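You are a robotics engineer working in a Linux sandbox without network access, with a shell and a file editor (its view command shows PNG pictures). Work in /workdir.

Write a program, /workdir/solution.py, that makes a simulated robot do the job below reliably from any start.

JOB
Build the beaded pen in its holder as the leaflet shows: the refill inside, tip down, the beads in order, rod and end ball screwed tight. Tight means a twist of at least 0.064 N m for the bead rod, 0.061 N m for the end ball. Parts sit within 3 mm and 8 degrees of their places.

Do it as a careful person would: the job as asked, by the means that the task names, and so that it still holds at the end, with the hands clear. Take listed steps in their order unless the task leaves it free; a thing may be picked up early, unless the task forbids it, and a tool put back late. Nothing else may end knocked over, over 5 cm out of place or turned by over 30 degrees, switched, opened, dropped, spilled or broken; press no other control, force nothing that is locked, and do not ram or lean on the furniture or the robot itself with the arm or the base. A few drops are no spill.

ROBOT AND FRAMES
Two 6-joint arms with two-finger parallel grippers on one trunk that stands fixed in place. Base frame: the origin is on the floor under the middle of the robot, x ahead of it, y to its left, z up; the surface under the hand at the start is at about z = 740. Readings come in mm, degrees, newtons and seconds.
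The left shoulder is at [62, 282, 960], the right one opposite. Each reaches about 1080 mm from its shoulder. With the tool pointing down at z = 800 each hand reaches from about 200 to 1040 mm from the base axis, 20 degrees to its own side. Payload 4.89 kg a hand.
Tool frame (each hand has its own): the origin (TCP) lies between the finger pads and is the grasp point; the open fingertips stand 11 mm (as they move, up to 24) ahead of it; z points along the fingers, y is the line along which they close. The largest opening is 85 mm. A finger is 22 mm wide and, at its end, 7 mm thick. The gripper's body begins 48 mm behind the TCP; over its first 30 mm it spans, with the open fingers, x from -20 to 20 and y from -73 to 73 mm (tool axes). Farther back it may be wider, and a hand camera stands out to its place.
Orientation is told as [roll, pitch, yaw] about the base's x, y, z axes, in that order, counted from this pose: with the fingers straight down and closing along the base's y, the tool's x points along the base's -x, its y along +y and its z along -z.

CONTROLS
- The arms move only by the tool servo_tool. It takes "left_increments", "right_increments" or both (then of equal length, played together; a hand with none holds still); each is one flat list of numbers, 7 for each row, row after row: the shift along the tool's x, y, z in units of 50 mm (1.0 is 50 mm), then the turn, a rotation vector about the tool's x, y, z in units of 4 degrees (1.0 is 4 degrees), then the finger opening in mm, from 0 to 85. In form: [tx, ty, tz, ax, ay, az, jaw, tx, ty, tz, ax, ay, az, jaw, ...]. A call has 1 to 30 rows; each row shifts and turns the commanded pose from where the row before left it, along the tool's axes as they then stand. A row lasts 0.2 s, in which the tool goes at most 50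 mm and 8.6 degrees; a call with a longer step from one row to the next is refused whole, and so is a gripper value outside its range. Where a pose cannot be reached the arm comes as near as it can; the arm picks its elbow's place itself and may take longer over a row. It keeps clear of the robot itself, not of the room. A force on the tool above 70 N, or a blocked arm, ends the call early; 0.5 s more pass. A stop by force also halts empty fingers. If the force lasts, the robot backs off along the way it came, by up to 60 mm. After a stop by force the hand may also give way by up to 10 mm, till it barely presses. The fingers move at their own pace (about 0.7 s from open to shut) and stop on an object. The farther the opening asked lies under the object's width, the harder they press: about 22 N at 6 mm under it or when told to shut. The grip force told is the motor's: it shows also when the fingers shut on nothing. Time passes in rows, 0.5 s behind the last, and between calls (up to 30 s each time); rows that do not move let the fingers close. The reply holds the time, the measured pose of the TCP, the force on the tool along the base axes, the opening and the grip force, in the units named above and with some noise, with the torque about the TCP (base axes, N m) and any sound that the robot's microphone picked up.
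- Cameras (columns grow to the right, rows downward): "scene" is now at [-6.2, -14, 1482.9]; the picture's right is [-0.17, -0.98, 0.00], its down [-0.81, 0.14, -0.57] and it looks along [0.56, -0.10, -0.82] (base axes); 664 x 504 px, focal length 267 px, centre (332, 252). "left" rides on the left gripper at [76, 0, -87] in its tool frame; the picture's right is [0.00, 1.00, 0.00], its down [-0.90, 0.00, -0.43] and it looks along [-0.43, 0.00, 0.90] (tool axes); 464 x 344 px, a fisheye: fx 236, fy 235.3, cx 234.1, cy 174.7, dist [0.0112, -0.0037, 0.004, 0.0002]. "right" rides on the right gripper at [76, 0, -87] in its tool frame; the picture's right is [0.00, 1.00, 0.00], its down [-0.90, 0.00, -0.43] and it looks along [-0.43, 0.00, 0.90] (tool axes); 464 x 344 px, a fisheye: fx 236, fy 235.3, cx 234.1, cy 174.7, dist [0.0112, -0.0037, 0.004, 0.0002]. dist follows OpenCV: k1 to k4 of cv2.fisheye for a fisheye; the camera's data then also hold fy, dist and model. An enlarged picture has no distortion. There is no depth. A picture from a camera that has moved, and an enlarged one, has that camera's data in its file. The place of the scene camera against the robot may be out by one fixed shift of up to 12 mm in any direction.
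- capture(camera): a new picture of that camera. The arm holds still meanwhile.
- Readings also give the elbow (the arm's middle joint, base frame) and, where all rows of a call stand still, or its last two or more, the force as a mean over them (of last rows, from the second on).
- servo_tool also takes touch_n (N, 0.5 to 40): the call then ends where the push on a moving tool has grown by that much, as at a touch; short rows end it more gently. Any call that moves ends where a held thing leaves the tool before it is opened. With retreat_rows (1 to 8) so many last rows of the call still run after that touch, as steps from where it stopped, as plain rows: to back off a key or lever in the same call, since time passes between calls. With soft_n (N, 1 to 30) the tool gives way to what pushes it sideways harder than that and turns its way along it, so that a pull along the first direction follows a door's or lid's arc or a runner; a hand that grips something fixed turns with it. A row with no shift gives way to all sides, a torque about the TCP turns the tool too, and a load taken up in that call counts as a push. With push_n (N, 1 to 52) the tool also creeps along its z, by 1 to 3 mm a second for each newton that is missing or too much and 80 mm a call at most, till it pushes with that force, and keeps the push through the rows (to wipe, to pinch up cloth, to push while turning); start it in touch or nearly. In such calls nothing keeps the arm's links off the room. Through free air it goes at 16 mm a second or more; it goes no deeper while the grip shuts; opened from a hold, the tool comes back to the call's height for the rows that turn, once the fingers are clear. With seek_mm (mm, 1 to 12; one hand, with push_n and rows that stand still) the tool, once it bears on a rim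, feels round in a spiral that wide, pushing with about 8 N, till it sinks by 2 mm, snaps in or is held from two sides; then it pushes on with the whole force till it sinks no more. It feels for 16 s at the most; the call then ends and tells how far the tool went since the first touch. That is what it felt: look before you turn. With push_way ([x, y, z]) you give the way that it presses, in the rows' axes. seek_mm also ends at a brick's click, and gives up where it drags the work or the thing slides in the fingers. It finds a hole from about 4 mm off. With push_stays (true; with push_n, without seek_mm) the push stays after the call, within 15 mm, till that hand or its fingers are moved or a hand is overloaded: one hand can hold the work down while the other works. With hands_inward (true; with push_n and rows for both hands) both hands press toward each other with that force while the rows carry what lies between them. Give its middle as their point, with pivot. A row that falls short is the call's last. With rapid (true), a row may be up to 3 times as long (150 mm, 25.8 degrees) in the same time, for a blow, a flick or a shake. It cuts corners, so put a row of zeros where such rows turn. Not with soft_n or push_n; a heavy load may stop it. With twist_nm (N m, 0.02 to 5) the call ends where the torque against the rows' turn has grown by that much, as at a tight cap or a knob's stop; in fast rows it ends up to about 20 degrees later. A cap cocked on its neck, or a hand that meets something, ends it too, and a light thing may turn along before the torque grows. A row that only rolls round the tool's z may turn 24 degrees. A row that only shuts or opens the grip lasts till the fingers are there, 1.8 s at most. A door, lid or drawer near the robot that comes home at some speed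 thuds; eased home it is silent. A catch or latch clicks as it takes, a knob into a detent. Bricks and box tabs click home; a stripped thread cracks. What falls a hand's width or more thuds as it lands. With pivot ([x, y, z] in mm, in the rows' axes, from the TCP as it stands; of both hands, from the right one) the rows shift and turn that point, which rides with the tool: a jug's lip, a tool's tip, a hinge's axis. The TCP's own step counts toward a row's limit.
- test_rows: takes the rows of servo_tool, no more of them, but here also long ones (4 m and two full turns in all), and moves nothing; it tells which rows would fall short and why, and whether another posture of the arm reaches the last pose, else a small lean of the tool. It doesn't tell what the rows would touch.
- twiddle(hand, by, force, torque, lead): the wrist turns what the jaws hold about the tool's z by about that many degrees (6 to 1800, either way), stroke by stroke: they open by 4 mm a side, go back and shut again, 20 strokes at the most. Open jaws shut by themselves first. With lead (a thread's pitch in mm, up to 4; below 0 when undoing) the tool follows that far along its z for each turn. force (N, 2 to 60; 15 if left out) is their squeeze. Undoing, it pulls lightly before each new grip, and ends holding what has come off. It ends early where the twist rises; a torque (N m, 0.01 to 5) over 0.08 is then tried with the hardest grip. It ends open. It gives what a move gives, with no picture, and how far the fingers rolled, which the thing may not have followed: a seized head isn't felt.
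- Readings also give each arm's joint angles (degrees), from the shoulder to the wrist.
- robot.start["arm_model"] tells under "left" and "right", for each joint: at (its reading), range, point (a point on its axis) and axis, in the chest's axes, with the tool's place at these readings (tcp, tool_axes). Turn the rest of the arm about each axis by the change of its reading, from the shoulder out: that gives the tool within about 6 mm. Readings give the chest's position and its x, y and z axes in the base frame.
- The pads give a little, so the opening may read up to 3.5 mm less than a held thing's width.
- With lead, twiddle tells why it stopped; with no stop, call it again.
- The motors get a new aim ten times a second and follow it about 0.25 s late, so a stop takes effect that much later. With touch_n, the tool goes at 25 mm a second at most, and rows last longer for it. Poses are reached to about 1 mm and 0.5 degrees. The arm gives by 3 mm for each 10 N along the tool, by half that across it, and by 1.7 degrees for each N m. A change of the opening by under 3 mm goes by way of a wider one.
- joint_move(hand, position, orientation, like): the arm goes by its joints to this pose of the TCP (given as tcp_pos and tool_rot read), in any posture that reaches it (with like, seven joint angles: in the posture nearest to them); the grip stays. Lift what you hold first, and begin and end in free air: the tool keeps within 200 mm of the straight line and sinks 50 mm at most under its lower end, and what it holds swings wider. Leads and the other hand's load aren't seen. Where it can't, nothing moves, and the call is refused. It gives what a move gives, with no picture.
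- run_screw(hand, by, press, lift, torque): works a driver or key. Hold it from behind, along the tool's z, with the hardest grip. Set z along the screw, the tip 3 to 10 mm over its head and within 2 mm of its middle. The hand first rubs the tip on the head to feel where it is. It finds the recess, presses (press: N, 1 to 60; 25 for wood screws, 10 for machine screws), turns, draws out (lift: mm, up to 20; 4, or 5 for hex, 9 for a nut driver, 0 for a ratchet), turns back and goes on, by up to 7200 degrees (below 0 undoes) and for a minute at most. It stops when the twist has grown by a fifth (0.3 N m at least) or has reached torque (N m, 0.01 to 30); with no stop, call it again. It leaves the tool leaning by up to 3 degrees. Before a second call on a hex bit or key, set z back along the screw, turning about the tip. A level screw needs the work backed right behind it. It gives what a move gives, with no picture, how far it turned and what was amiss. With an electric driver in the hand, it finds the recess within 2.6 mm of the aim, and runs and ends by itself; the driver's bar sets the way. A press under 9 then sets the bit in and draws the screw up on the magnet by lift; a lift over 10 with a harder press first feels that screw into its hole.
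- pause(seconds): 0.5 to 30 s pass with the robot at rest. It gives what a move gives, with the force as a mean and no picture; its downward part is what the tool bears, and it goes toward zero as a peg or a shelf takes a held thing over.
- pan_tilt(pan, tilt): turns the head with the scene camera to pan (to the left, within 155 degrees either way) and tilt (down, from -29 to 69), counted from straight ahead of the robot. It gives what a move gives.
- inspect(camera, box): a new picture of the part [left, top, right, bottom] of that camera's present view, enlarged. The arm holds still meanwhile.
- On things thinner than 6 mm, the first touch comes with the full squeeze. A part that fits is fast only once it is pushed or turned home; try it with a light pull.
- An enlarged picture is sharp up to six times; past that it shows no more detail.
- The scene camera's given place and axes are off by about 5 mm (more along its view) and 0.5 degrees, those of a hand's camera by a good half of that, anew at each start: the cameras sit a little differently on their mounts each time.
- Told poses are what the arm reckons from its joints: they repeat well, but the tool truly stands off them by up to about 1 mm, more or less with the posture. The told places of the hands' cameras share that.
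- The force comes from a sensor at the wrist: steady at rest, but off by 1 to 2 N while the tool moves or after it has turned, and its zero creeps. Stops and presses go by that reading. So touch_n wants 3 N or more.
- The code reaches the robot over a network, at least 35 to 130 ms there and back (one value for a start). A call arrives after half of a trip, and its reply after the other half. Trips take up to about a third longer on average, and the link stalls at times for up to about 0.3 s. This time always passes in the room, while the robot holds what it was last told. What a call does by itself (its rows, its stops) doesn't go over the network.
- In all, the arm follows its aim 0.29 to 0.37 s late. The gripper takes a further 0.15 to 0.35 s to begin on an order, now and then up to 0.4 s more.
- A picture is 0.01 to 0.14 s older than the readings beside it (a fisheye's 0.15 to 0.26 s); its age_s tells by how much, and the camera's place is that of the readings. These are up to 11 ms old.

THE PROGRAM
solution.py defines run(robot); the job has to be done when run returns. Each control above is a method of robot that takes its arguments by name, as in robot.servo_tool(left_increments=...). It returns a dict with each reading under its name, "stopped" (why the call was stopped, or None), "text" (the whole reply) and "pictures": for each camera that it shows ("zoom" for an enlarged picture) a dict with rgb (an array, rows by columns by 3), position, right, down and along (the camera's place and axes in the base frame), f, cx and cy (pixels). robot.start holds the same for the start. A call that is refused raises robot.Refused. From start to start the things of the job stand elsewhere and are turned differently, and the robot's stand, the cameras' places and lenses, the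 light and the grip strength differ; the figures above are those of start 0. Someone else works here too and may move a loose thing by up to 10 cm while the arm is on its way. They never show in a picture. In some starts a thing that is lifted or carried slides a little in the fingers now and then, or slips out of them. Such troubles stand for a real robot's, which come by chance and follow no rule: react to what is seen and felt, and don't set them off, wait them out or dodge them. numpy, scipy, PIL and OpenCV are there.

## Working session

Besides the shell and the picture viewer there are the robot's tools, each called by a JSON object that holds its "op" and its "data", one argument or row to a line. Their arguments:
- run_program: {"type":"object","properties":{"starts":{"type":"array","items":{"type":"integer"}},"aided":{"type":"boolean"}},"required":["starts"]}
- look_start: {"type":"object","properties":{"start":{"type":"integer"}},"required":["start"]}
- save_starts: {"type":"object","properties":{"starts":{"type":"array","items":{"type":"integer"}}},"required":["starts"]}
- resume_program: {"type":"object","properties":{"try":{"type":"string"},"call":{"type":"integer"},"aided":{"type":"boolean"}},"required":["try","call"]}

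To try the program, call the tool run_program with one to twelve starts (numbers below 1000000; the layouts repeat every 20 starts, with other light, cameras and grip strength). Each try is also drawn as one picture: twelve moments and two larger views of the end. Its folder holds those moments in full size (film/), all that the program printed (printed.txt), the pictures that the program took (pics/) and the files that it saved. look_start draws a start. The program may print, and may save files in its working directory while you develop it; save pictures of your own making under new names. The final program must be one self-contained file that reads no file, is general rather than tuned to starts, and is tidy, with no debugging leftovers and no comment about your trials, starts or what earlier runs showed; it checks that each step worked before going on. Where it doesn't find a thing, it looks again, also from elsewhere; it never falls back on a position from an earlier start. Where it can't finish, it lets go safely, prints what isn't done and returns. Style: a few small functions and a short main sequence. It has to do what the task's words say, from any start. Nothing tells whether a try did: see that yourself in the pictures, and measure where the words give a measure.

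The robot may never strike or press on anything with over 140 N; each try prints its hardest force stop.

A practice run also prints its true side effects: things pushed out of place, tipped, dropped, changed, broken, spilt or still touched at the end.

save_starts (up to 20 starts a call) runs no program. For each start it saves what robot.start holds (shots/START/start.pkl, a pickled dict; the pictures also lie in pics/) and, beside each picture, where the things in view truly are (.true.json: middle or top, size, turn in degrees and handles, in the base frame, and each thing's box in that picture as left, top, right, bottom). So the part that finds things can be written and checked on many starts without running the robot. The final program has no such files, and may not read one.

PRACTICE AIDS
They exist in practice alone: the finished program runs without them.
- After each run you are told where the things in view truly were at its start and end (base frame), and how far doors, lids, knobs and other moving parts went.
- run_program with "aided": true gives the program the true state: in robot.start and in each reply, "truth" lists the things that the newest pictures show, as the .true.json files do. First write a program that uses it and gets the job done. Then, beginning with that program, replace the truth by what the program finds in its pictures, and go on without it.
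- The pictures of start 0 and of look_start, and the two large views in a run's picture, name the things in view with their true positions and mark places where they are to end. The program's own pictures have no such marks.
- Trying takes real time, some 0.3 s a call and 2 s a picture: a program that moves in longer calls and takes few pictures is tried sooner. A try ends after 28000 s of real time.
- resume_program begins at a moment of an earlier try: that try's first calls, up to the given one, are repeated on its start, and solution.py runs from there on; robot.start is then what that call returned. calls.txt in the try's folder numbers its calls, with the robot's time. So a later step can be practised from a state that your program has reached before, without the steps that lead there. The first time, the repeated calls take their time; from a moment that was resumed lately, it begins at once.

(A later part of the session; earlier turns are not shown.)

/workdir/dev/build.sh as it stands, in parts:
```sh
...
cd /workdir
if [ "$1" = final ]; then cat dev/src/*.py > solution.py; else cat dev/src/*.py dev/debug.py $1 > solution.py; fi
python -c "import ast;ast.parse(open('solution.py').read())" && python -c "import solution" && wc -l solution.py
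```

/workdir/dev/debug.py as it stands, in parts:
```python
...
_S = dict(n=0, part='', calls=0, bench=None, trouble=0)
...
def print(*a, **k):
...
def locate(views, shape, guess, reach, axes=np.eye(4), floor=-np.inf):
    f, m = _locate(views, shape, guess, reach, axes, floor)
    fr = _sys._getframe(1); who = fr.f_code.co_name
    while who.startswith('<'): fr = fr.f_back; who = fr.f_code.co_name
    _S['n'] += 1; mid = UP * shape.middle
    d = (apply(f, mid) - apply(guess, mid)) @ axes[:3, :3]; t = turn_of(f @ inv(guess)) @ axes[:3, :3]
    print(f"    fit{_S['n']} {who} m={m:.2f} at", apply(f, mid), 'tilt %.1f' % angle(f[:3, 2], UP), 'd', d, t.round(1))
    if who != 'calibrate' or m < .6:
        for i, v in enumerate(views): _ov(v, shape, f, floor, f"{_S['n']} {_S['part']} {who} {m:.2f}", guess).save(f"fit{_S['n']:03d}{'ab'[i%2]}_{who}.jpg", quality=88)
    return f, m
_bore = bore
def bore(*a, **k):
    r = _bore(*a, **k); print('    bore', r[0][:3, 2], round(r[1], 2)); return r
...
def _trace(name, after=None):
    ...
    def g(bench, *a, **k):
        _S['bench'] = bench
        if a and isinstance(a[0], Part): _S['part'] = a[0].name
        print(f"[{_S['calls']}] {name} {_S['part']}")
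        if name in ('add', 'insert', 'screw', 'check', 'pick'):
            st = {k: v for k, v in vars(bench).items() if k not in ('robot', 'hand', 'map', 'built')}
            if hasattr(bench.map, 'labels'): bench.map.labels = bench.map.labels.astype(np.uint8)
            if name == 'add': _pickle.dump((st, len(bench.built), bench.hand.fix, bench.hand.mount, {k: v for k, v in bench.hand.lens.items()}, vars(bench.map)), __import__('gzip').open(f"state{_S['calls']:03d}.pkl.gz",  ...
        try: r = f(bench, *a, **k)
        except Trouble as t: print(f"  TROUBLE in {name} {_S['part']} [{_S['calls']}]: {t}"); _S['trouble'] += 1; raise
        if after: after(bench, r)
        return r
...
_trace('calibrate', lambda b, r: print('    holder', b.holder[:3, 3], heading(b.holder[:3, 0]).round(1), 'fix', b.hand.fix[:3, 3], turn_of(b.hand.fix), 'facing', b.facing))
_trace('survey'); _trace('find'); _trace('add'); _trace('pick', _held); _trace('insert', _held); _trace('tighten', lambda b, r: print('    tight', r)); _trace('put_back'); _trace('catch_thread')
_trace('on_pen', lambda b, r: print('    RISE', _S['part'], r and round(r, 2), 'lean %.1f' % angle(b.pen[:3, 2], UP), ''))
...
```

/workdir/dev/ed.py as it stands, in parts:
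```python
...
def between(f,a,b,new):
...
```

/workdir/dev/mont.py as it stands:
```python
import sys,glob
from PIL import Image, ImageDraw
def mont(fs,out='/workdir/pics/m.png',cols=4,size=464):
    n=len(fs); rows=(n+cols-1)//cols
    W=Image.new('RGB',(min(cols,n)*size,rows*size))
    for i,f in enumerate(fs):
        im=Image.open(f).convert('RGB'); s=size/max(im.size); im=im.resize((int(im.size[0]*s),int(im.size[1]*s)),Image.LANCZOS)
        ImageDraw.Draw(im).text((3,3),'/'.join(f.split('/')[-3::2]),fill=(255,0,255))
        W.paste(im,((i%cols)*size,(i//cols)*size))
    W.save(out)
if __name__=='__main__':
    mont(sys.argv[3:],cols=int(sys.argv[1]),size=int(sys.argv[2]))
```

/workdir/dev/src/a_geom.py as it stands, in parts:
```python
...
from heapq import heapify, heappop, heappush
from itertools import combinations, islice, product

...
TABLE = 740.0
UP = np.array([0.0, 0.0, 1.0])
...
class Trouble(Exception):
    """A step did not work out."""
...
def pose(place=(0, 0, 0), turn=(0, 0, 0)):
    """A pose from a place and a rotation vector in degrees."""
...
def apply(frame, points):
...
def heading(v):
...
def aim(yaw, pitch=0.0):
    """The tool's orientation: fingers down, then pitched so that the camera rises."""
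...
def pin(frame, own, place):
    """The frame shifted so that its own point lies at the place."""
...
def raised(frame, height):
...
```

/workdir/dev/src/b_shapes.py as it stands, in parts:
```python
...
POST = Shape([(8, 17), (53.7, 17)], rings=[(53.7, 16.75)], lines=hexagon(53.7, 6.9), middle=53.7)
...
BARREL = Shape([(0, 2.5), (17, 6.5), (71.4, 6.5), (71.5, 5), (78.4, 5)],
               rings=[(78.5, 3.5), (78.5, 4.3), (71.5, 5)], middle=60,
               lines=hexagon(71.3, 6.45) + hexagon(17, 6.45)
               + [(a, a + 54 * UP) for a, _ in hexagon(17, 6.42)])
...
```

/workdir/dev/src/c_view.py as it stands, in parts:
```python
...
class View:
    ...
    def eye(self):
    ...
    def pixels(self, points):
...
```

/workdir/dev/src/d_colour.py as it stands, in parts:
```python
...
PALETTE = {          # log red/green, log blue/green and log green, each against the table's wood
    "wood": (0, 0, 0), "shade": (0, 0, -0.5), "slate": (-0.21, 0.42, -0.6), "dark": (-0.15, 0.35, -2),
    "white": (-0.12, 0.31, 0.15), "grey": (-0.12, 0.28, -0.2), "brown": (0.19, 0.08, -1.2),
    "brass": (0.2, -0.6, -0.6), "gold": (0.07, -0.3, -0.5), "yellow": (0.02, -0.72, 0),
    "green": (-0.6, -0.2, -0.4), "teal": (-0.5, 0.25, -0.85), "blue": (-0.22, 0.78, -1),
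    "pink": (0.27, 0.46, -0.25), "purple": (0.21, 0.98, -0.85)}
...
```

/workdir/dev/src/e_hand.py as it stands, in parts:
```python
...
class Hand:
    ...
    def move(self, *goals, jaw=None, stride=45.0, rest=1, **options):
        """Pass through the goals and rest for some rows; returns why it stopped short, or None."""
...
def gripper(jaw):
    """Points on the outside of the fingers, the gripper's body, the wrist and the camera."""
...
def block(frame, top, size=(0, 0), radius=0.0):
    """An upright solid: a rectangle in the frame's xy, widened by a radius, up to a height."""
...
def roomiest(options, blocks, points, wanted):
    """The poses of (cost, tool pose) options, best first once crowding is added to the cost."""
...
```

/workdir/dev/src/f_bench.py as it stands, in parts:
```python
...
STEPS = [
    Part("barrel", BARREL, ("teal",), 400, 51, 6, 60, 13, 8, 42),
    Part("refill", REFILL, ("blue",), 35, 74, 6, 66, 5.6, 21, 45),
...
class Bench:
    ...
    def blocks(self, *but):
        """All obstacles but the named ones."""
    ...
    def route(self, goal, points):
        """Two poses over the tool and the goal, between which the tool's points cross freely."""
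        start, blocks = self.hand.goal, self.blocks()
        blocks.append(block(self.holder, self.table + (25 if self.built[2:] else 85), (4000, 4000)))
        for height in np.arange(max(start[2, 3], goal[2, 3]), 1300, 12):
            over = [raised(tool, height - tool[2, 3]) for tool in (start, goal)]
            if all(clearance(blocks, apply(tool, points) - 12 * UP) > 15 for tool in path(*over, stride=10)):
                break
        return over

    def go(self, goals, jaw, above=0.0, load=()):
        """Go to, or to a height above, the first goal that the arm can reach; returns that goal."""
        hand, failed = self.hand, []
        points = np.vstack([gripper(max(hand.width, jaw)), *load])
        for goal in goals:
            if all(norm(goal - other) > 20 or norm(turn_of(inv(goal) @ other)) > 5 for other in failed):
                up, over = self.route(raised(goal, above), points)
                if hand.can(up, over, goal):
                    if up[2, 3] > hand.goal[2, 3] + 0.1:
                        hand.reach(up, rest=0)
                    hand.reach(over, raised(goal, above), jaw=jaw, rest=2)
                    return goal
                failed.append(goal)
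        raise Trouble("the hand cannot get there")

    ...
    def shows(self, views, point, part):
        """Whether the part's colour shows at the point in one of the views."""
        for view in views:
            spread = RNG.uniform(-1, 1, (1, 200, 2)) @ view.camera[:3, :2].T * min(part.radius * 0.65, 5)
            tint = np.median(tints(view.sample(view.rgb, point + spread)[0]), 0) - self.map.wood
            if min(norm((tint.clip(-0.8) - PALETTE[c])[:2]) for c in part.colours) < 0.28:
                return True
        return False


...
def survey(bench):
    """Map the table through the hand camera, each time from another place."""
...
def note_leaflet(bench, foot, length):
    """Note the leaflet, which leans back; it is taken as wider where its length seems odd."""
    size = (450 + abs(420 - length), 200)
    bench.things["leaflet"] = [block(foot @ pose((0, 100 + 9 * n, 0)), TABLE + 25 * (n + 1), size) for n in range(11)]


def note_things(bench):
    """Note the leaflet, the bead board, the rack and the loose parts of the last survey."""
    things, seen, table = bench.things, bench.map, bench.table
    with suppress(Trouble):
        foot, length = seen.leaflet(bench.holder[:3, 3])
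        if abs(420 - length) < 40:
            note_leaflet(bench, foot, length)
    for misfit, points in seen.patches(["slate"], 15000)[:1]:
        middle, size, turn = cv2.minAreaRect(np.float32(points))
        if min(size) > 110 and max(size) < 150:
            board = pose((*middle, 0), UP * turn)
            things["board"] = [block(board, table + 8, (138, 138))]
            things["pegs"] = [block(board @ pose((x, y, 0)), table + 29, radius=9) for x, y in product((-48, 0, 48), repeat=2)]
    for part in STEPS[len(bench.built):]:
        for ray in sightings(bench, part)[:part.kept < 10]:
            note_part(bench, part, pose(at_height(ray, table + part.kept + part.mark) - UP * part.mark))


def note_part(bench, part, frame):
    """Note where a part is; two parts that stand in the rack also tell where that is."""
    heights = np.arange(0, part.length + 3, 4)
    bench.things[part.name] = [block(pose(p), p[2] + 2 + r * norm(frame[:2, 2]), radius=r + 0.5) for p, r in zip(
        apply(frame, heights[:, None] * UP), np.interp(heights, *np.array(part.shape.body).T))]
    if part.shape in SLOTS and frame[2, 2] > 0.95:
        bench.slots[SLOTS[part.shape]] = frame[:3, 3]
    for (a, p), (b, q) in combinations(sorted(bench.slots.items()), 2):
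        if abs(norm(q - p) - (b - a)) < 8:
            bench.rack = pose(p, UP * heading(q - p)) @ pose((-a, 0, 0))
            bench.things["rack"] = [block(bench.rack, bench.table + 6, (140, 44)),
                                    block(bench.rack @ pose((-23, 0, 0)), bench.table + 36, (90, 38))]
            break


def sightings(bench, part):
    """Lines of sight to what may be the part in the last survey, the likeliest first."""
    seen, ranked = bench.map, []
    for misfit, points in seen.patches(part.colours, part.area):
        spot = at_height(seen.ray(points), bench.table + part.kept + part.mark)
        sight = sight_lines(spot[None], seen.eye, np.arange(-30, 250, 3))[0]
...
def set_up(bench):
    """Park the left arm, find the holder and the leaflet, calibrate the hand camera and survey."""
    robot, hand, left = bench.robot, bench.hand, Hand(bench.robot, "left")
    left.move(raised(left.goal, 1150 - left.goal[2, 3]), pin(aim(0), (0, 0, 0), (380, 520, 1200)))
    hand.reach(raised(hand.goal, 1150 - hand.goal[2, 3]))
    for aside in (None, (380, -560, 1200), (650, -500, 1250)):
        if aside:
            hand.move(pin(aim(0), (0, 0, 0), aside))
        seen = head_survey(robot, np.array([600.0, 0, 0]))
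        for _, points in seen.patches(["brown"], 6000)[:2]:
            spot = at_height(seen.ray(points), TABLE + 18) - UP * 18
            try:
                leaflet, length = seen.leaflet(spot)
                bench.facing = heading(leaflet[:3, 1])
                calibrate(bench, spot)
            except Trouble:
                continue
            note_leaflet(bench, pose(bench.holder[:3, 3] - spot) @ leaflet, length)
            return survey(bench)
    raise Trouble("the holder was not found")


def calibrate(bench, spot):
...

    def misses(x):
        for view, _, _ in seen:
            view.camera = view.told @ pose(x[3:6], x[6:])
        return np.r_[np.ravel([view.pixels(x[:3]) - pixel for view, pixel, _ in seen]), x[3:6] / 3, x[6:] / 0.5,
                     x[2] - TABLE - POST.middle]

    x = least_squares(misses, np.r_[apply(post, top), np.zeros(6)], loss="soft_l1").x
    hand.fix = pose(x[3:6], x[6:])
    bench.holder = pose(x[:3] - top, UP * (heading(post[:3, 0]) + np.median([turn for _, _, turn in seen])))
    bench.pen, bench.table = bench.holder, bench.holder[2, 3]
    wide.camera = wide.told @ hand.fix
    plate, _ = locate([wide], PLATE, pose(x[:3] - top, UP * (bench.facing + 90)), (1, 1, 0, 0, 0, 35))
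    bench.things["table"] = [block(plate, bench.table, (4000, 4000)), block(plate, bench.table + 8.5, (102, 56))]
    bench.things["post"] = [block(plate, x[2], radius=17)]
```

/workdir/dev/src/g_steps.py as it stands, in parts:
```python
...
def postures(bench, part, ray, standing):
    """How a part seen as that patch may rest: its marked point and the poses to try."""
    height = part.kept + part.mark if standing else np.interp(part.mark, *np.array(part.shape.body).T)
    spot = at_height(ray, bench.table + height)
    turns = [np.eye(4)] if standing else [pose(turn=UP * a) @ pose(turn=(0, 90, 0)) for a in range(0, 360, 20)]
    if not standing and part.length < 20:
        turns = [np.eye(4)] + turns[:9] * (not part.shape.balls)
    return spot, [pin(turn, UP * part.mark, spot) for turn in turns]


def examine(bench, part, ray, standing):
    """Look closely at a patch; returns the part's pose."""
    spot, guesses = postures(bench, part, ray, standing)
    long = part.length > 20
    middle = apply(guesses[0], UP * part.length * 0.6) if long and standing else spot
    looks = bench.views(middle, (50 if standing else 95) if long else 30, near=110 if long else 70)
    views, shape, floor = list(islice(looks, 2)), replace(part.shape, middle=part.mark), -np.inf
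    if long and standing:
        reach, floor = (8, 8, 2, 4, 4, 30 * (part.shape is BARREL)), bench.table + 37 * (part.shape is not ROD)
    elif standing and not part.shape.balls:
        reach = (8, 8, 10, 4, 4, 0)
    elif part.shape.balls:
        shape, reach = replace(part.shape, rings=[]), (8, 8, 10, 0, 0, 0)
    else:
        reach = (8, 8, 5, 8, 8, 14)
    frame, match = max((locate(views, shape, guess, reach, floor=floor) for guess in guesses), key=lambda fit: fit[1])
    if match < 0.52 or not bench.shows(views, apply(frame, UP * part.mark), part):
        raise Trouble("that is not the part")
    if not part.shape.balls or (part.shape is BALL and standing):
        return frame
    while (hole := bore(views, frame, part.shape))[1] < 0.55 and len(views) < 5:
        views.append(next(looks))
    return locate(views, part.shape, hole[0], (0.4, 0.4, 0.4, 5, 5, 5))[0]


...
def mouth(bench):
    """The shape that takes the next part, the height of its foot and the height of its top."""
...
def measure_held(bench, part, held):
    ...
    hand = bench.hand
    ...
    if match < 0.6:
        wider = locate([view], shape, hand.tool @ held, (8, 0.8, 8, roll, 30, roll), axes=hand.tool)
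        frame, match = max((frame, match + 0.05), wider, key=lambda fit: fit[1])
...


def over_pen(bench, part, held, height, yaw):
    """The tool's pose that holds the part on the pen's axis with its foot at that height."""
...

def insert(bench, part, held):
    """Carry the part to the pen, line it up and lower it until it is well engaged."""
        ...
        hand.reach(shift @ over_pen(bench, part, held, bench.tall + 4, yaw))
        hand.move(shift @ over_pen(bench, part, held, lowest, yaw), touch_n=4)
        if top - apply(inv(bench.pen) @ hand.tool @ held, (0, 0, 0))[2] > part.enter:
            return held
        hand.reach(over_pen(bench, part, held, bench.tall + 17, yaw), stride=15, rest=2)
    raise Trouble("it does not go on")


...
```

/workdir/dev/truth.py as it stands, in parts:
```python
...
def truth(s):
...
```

View /workdir/pics/m.png

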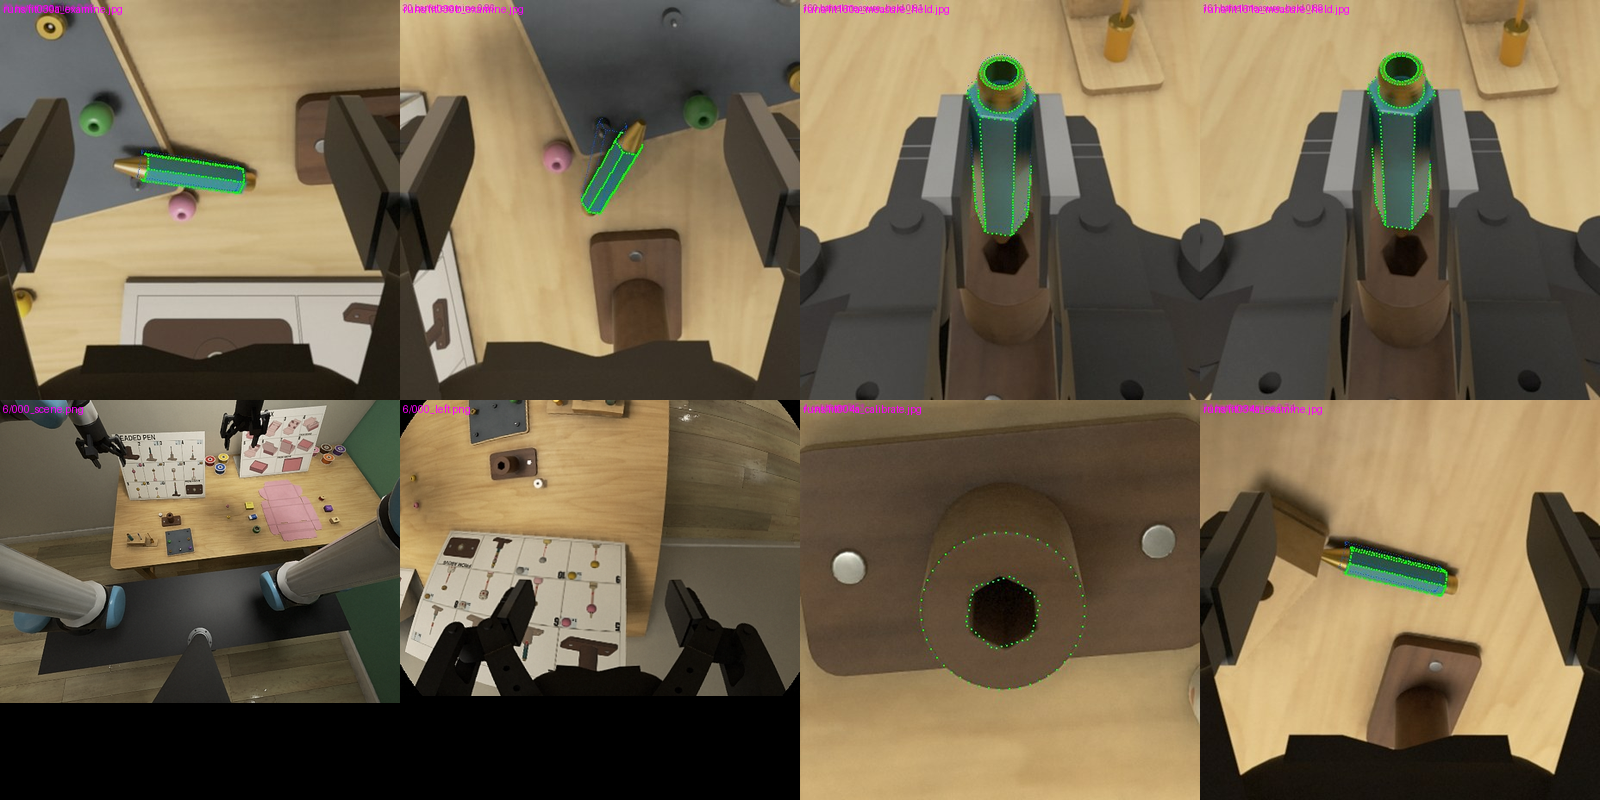

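```bash
cd /workdir && cat > dev/t10.py <<'E'
from dev.t9 import *
for s in range(20):
    T=truth(s); L=[t for t in T if 'pen leaflet' in t['name']][0]; F=pose(np.r_[L['centre'][:2],0],UP*L['yaw'])@pose((0,-97,0))
    o=[]
    for t in T:
        p=apply(inv(F),t['centre'])
        if t is not L and t.get('foot_top_z',[0,0])[1]>775 and not any(k in t['name'] for k in('pen ','refill','rod')): o.append((t['name'][:14],int(p[0]),int(p[1]),int(t['foot_top_z'][1]-740)))
    print(s,L['centre'][:2],L['yaw'],sorted(o,key=lambda e:abs(e[1]))[:3])
E
python -m dev.t10
```

```text
0 [794.0, 142.0] -48.0 []
1 [742.0, 138.0] -53.0 []
2 [731.0, 332.0] -51.0 []
3 [748.0, 241.0] -32.0 []
4 [723.0, 343.0] -34.0 []
5 [754.0, 263.0] -36.0 []
6 [725.0, 84.0] -95.0 []
7 [872.0, 262.0] -33.0 []
8 [731.0, 55.0] -48.0 []
9 [747.0, 352.0] -48.0 []
10 [736.0, 227.0] -37.0 []
11 [757.0, 137.0] -91.0 []
12 [729.0, 123.0] -54.0 []
13 [771, -252] -81 []
14 [708.0, 153.0] -40.0 []
15 [687.0, 225.0] -49.0 []
16 [845.0, 195.0] -32.0 []
17 [703.0, 268.0] -47.0 []
18 [724.0, 204.0] -34.0 []
19 [808.0, 284.0] -62.0 []
```

```bash
cd /workdir && python dev/mont.py 3 560 shots/{7,17,13,11,16,9}/pics/000_scene.png
```

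```text
(no output)
```

View /workdir/pics/m.png

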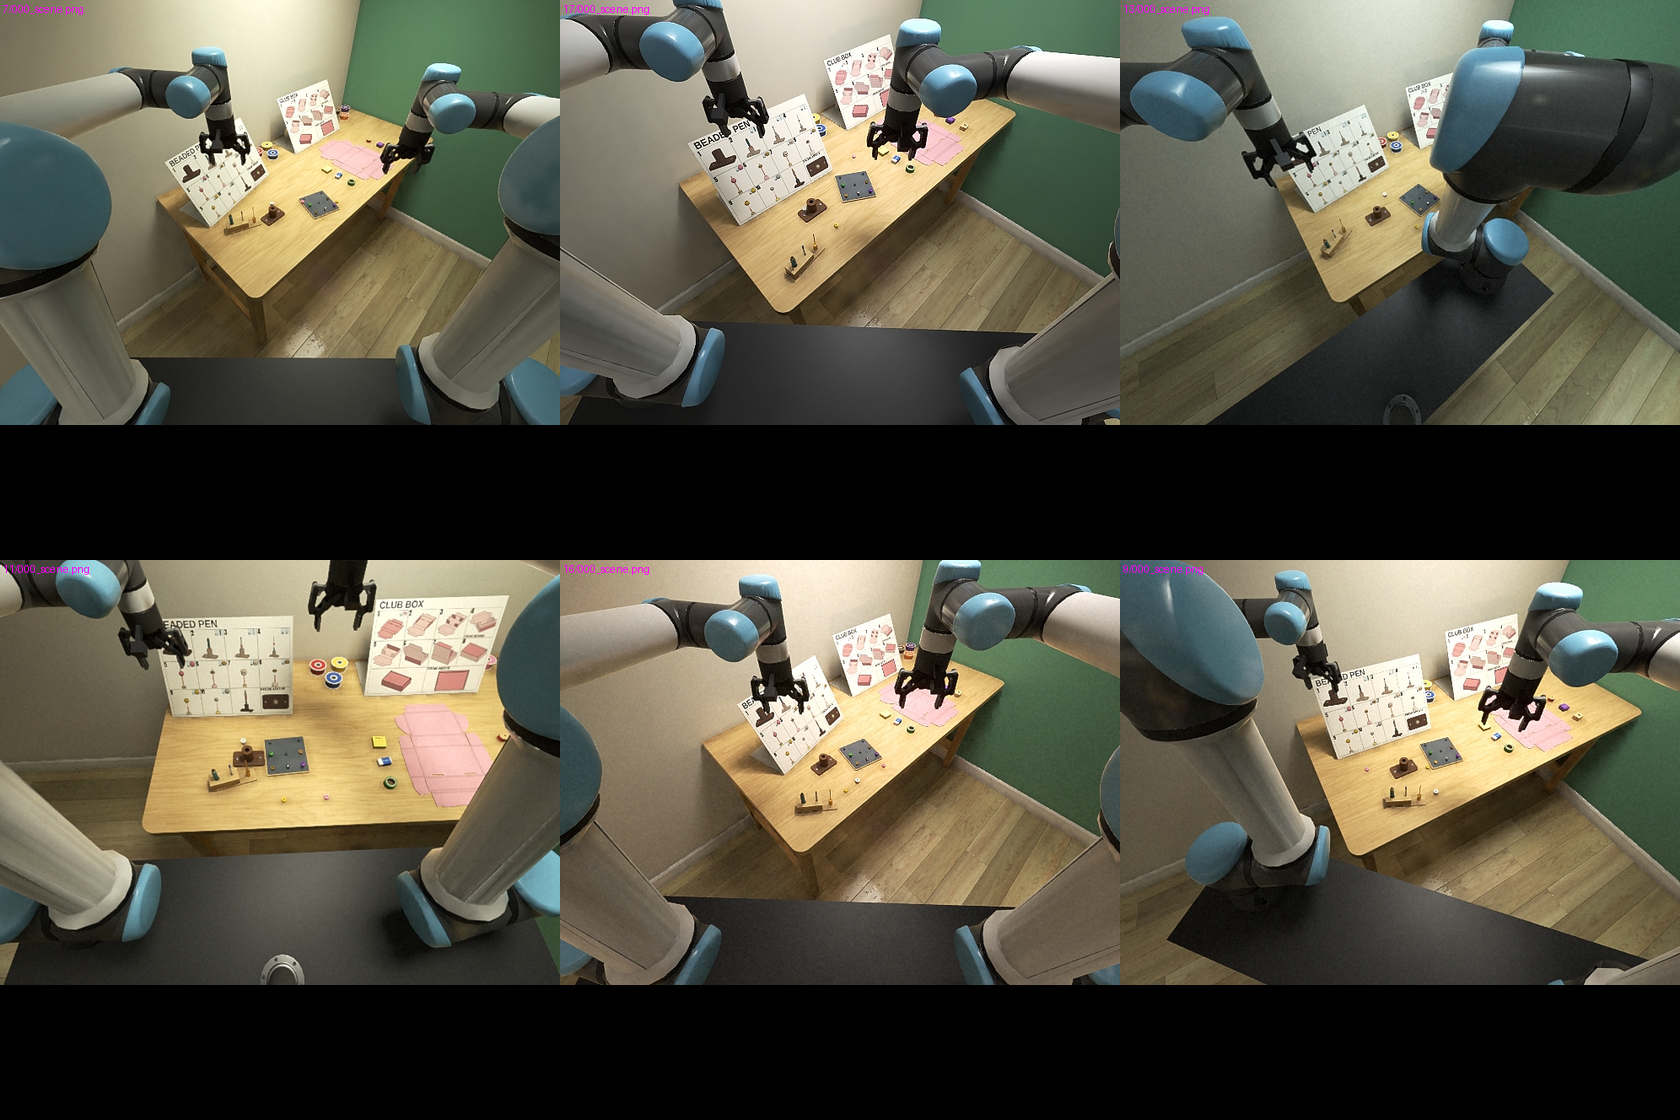

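```bash
cd /workdir && cat > dev/tmp.py <<'E'
from dev.ed import *
sub('f_bench.py','''        for height in np.arange(max(start[2, 3], goal[2, 3]), 1300, 12):
            over = [raised(tool, height - tool[2, 3]) for tool in (start, goal)]''',
'''        for height in np.arange(min(start[2, 3], goal[2, 3]), 1300, 12):
            over = [raised(tool, max(height - tool[2, 3], 0)) for tool in (start, goal)]''',
'''        for goal in goals:
            if all(norm(goal - other)''','''        for goal in takewhile(lambda _: len(failed) < 40, goals):
            if all(norm(goal - other)''',
'''            if min(norm((tint.clip(-0.8) - PALETTE[c])[:2]) for c in part.colours) < 0.28:
                return True''','''            grey = np.array(PALETTE["grey"][:2])
            if any(norm(tint[:2] - grey - depth * (PALETTE[colour][:2] - grey)) < 0.28
                   for colour, depth in product(part.colours, (1, 1.25, 1.5, 2))):
                return True''',
'(0, 0, 0), (380, 520, 1200))','(0, 0, 0), (110, 720, 1200))',
'''    """Note the leaflet, which leans back; it is taken as wider where its length seems odd."""''',
'''    """Note the leaflet, which leans back, and keep away from what is behind it or far beside it."""''',
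'''size) for n in range(11)]
''','''size) for n in range(11)]
    bench.things["beyond"] = [block(foot @ pose((x, y, 0)), TABLE + top, (long, 200))
                              for x, y, top, long in ((0, 320, 1000, 3000), (950, 120, 280, 1000))]
''')
sub('a_geom.py','islice, product','islice, product, takewhile')
between('f_bench.py','            try:\n                leaflet, length','    def misses(x)','''            with suppress(Trouble):
                leaflet, length = seen.leaflet(spot)
                note_leaflet(bench, leaflet, length)
                bench.holder, bench.facing = pose(spot), heading(leaflet[:3, 1])
                calibrate(bench)
                note_leaflet(bench, pose(bench.holder[:3, 3] - spot) @ leaflet, length)
                return survey(bench)
    raise Trouble("the holder was not found")


def calibrate(bench):
    """Look at the holder's socket from many sides; that tells its place and the camera's mount."""
    hand, top = bench.hand, UP * POST.middle

    def look(point, yaw, pitch, own, radius):
        options = [(abs(more) / 60, pin(aim(bench.facing + yaw + more, pitch), own, point)) for more in range(-120, 121, 20)]
        bench.go(roomiest(options, bench.blocks(), gripper(85), 20), jaw=85)
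        return hand.look(point, radius)

    wide = look(apply(bench.holder, top), 0, 0, (-30, 0, 240), 95)
    post, match = locate([wide], POST, bench.holder, (28, 28, 0, 0, 0, 30))
    if match < 0.45:
        raise Trouble("that is not the holder")
    seen = []
    for posture in ((0, 0, (0, 0, 150)), (-50, 0, (0, 0, 80)), (-50, 20, (30, 0, 100)), (0, 0, (40, 60, 80)),
                    (0, -20, (0, 0, 90)), (50, 0, (40, -60, 80)), (50, 0, (0, 0, 80))):
        view = look(apply(post, top), *posture, 28)
        frame, match = best_fit([view], POST, spun(post), (8, 8, 0, 0, 0, 12))
        frame, match = locate([view], POST, frame, (3, 3, 4, 0, 0, 8))
        if match > 0.6:
            seen.append((view, view.pixels(apply(frame, top))))
    if len(seen) < 6:
        raise Trouble("the socket does not show well")

''')
sub('f_bench.py','for view, _, _ in seen:','for view, _ in seen:','for view, pixel, _ in seen]','for view, pixel in seen]',
'''    bench.holder = pose(x[:3] - top, UP * (heading(post[:3, 0]) + np.median([turn for _, _, turn in seen])))
''','''    bench.holder, _ = best_fit([view for view, _ in seen], POST, spun(pose(x[:3] - top)), (0, 0, 0, 0, 0, 15))
''')
sub('c_view.py','''def bore(''','''def best_fit(views, shape, guesses, reach, **options):
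    return max((locate(views, shape, guess, reach, **options) for guess in guesses), key=lambda fit: fit[1])


def spun(frame):
    """Starting poses for the fit of a six-sided thing whose turn is not known."""
    return [frame @ pose(turn=UP * turn) for turn in (0, 20, 40)]


def bore(''')
sub('f_bench.py','60, 13, 8, 42)','60, 13, 8, 26)')
sub('g_steps.py','''    if not standing and part.length < 20:
        turns''','''    if standing and part.shape is BARREL:
        turns = spun(np.eye(4))
    elif not standing and part.length < 20:
        turns''','30 * (part.shape is BARREL)','12 * (part.shape is BARREL)',
'''max((locate(views, shape, guess, reach, floor=floor) for guess in guesses), key=lambda fit: fit[1])''','best_fit(views, shape, guesses, reach, floor=floor)',
'''wider = locate([view], shape, hand.tool @ held, (8''','''wider = best_fit([view], shape, spun(hand.tool @ held), (8''',
'''        hand.move(shift @ over_pen(bench, part, held, lowest, yaw), touch_n=4)
        if top - apply(inv(bench.pen) @ hand.tool @ held, (0, 0, 0))[2] > part.enter:
            return held
''','''        hand.move(shift @ over_pen(bench, part, held, lowest, yaw), touch_n=4)
        if part.shape is BARREL and 10 < overlap(bench, held) < part.enter:
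            rock(bench)
        if overlap(bench, held) > part.enter:
            return held
''','''def insert(''','''def overlap(bench, held):
    """How far the held part reaches past the top of what takes it."""
    return mouth(bench)[2] - (inv(bench.pen) @ bench.hand.tool @ held)[2, 3]


def rock(bench):
    """Press lightly while circling and rocking, so that the barrel's corners find the socket's."""
    hand, socket = bench.hand, bench.holder @ pose(UP * POST.middle)
    sways = [pose(0.7 * np.array([np.cos(n), np.sin(n), 0]), UP * 6 * np.sin(n * np.pi / 7)) for n in range(28)]
    hand.move(*[socket @ sway @ inv(socket) @ hand.goal for sway in sways], hand.goal,
              push_n=5, push_way=[float(v) for v in -hand.goal[2, :3]])


def insert(''')
sub('dev/debug.py',"while who.startswith('<'):","while who.startswith(('<', 'best_fit')):",
"    if who != 'calibrate' or m < .6:","    if who != 'calibrate' and (m > .45 or who != 'examine'):",
"""    print(f"    fit{_S['n']} {who} m=""","""    if m > .45 or who != 'examine': print(f"    fit{_S['n']} {who} m=""",
"_trace('catch_thread')","_trace('catch_thread'); _trace('rock', lambda b, r: print('    rocked', b.hand.tool[:3, 3], _S['last']['right_force'], b.hand.width))",
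"{k: v for k, v in bench.hand.lens.items()}","None")
E
python -m dev.tmp; dev/build.sh
```

```text
1124 solution.py
```

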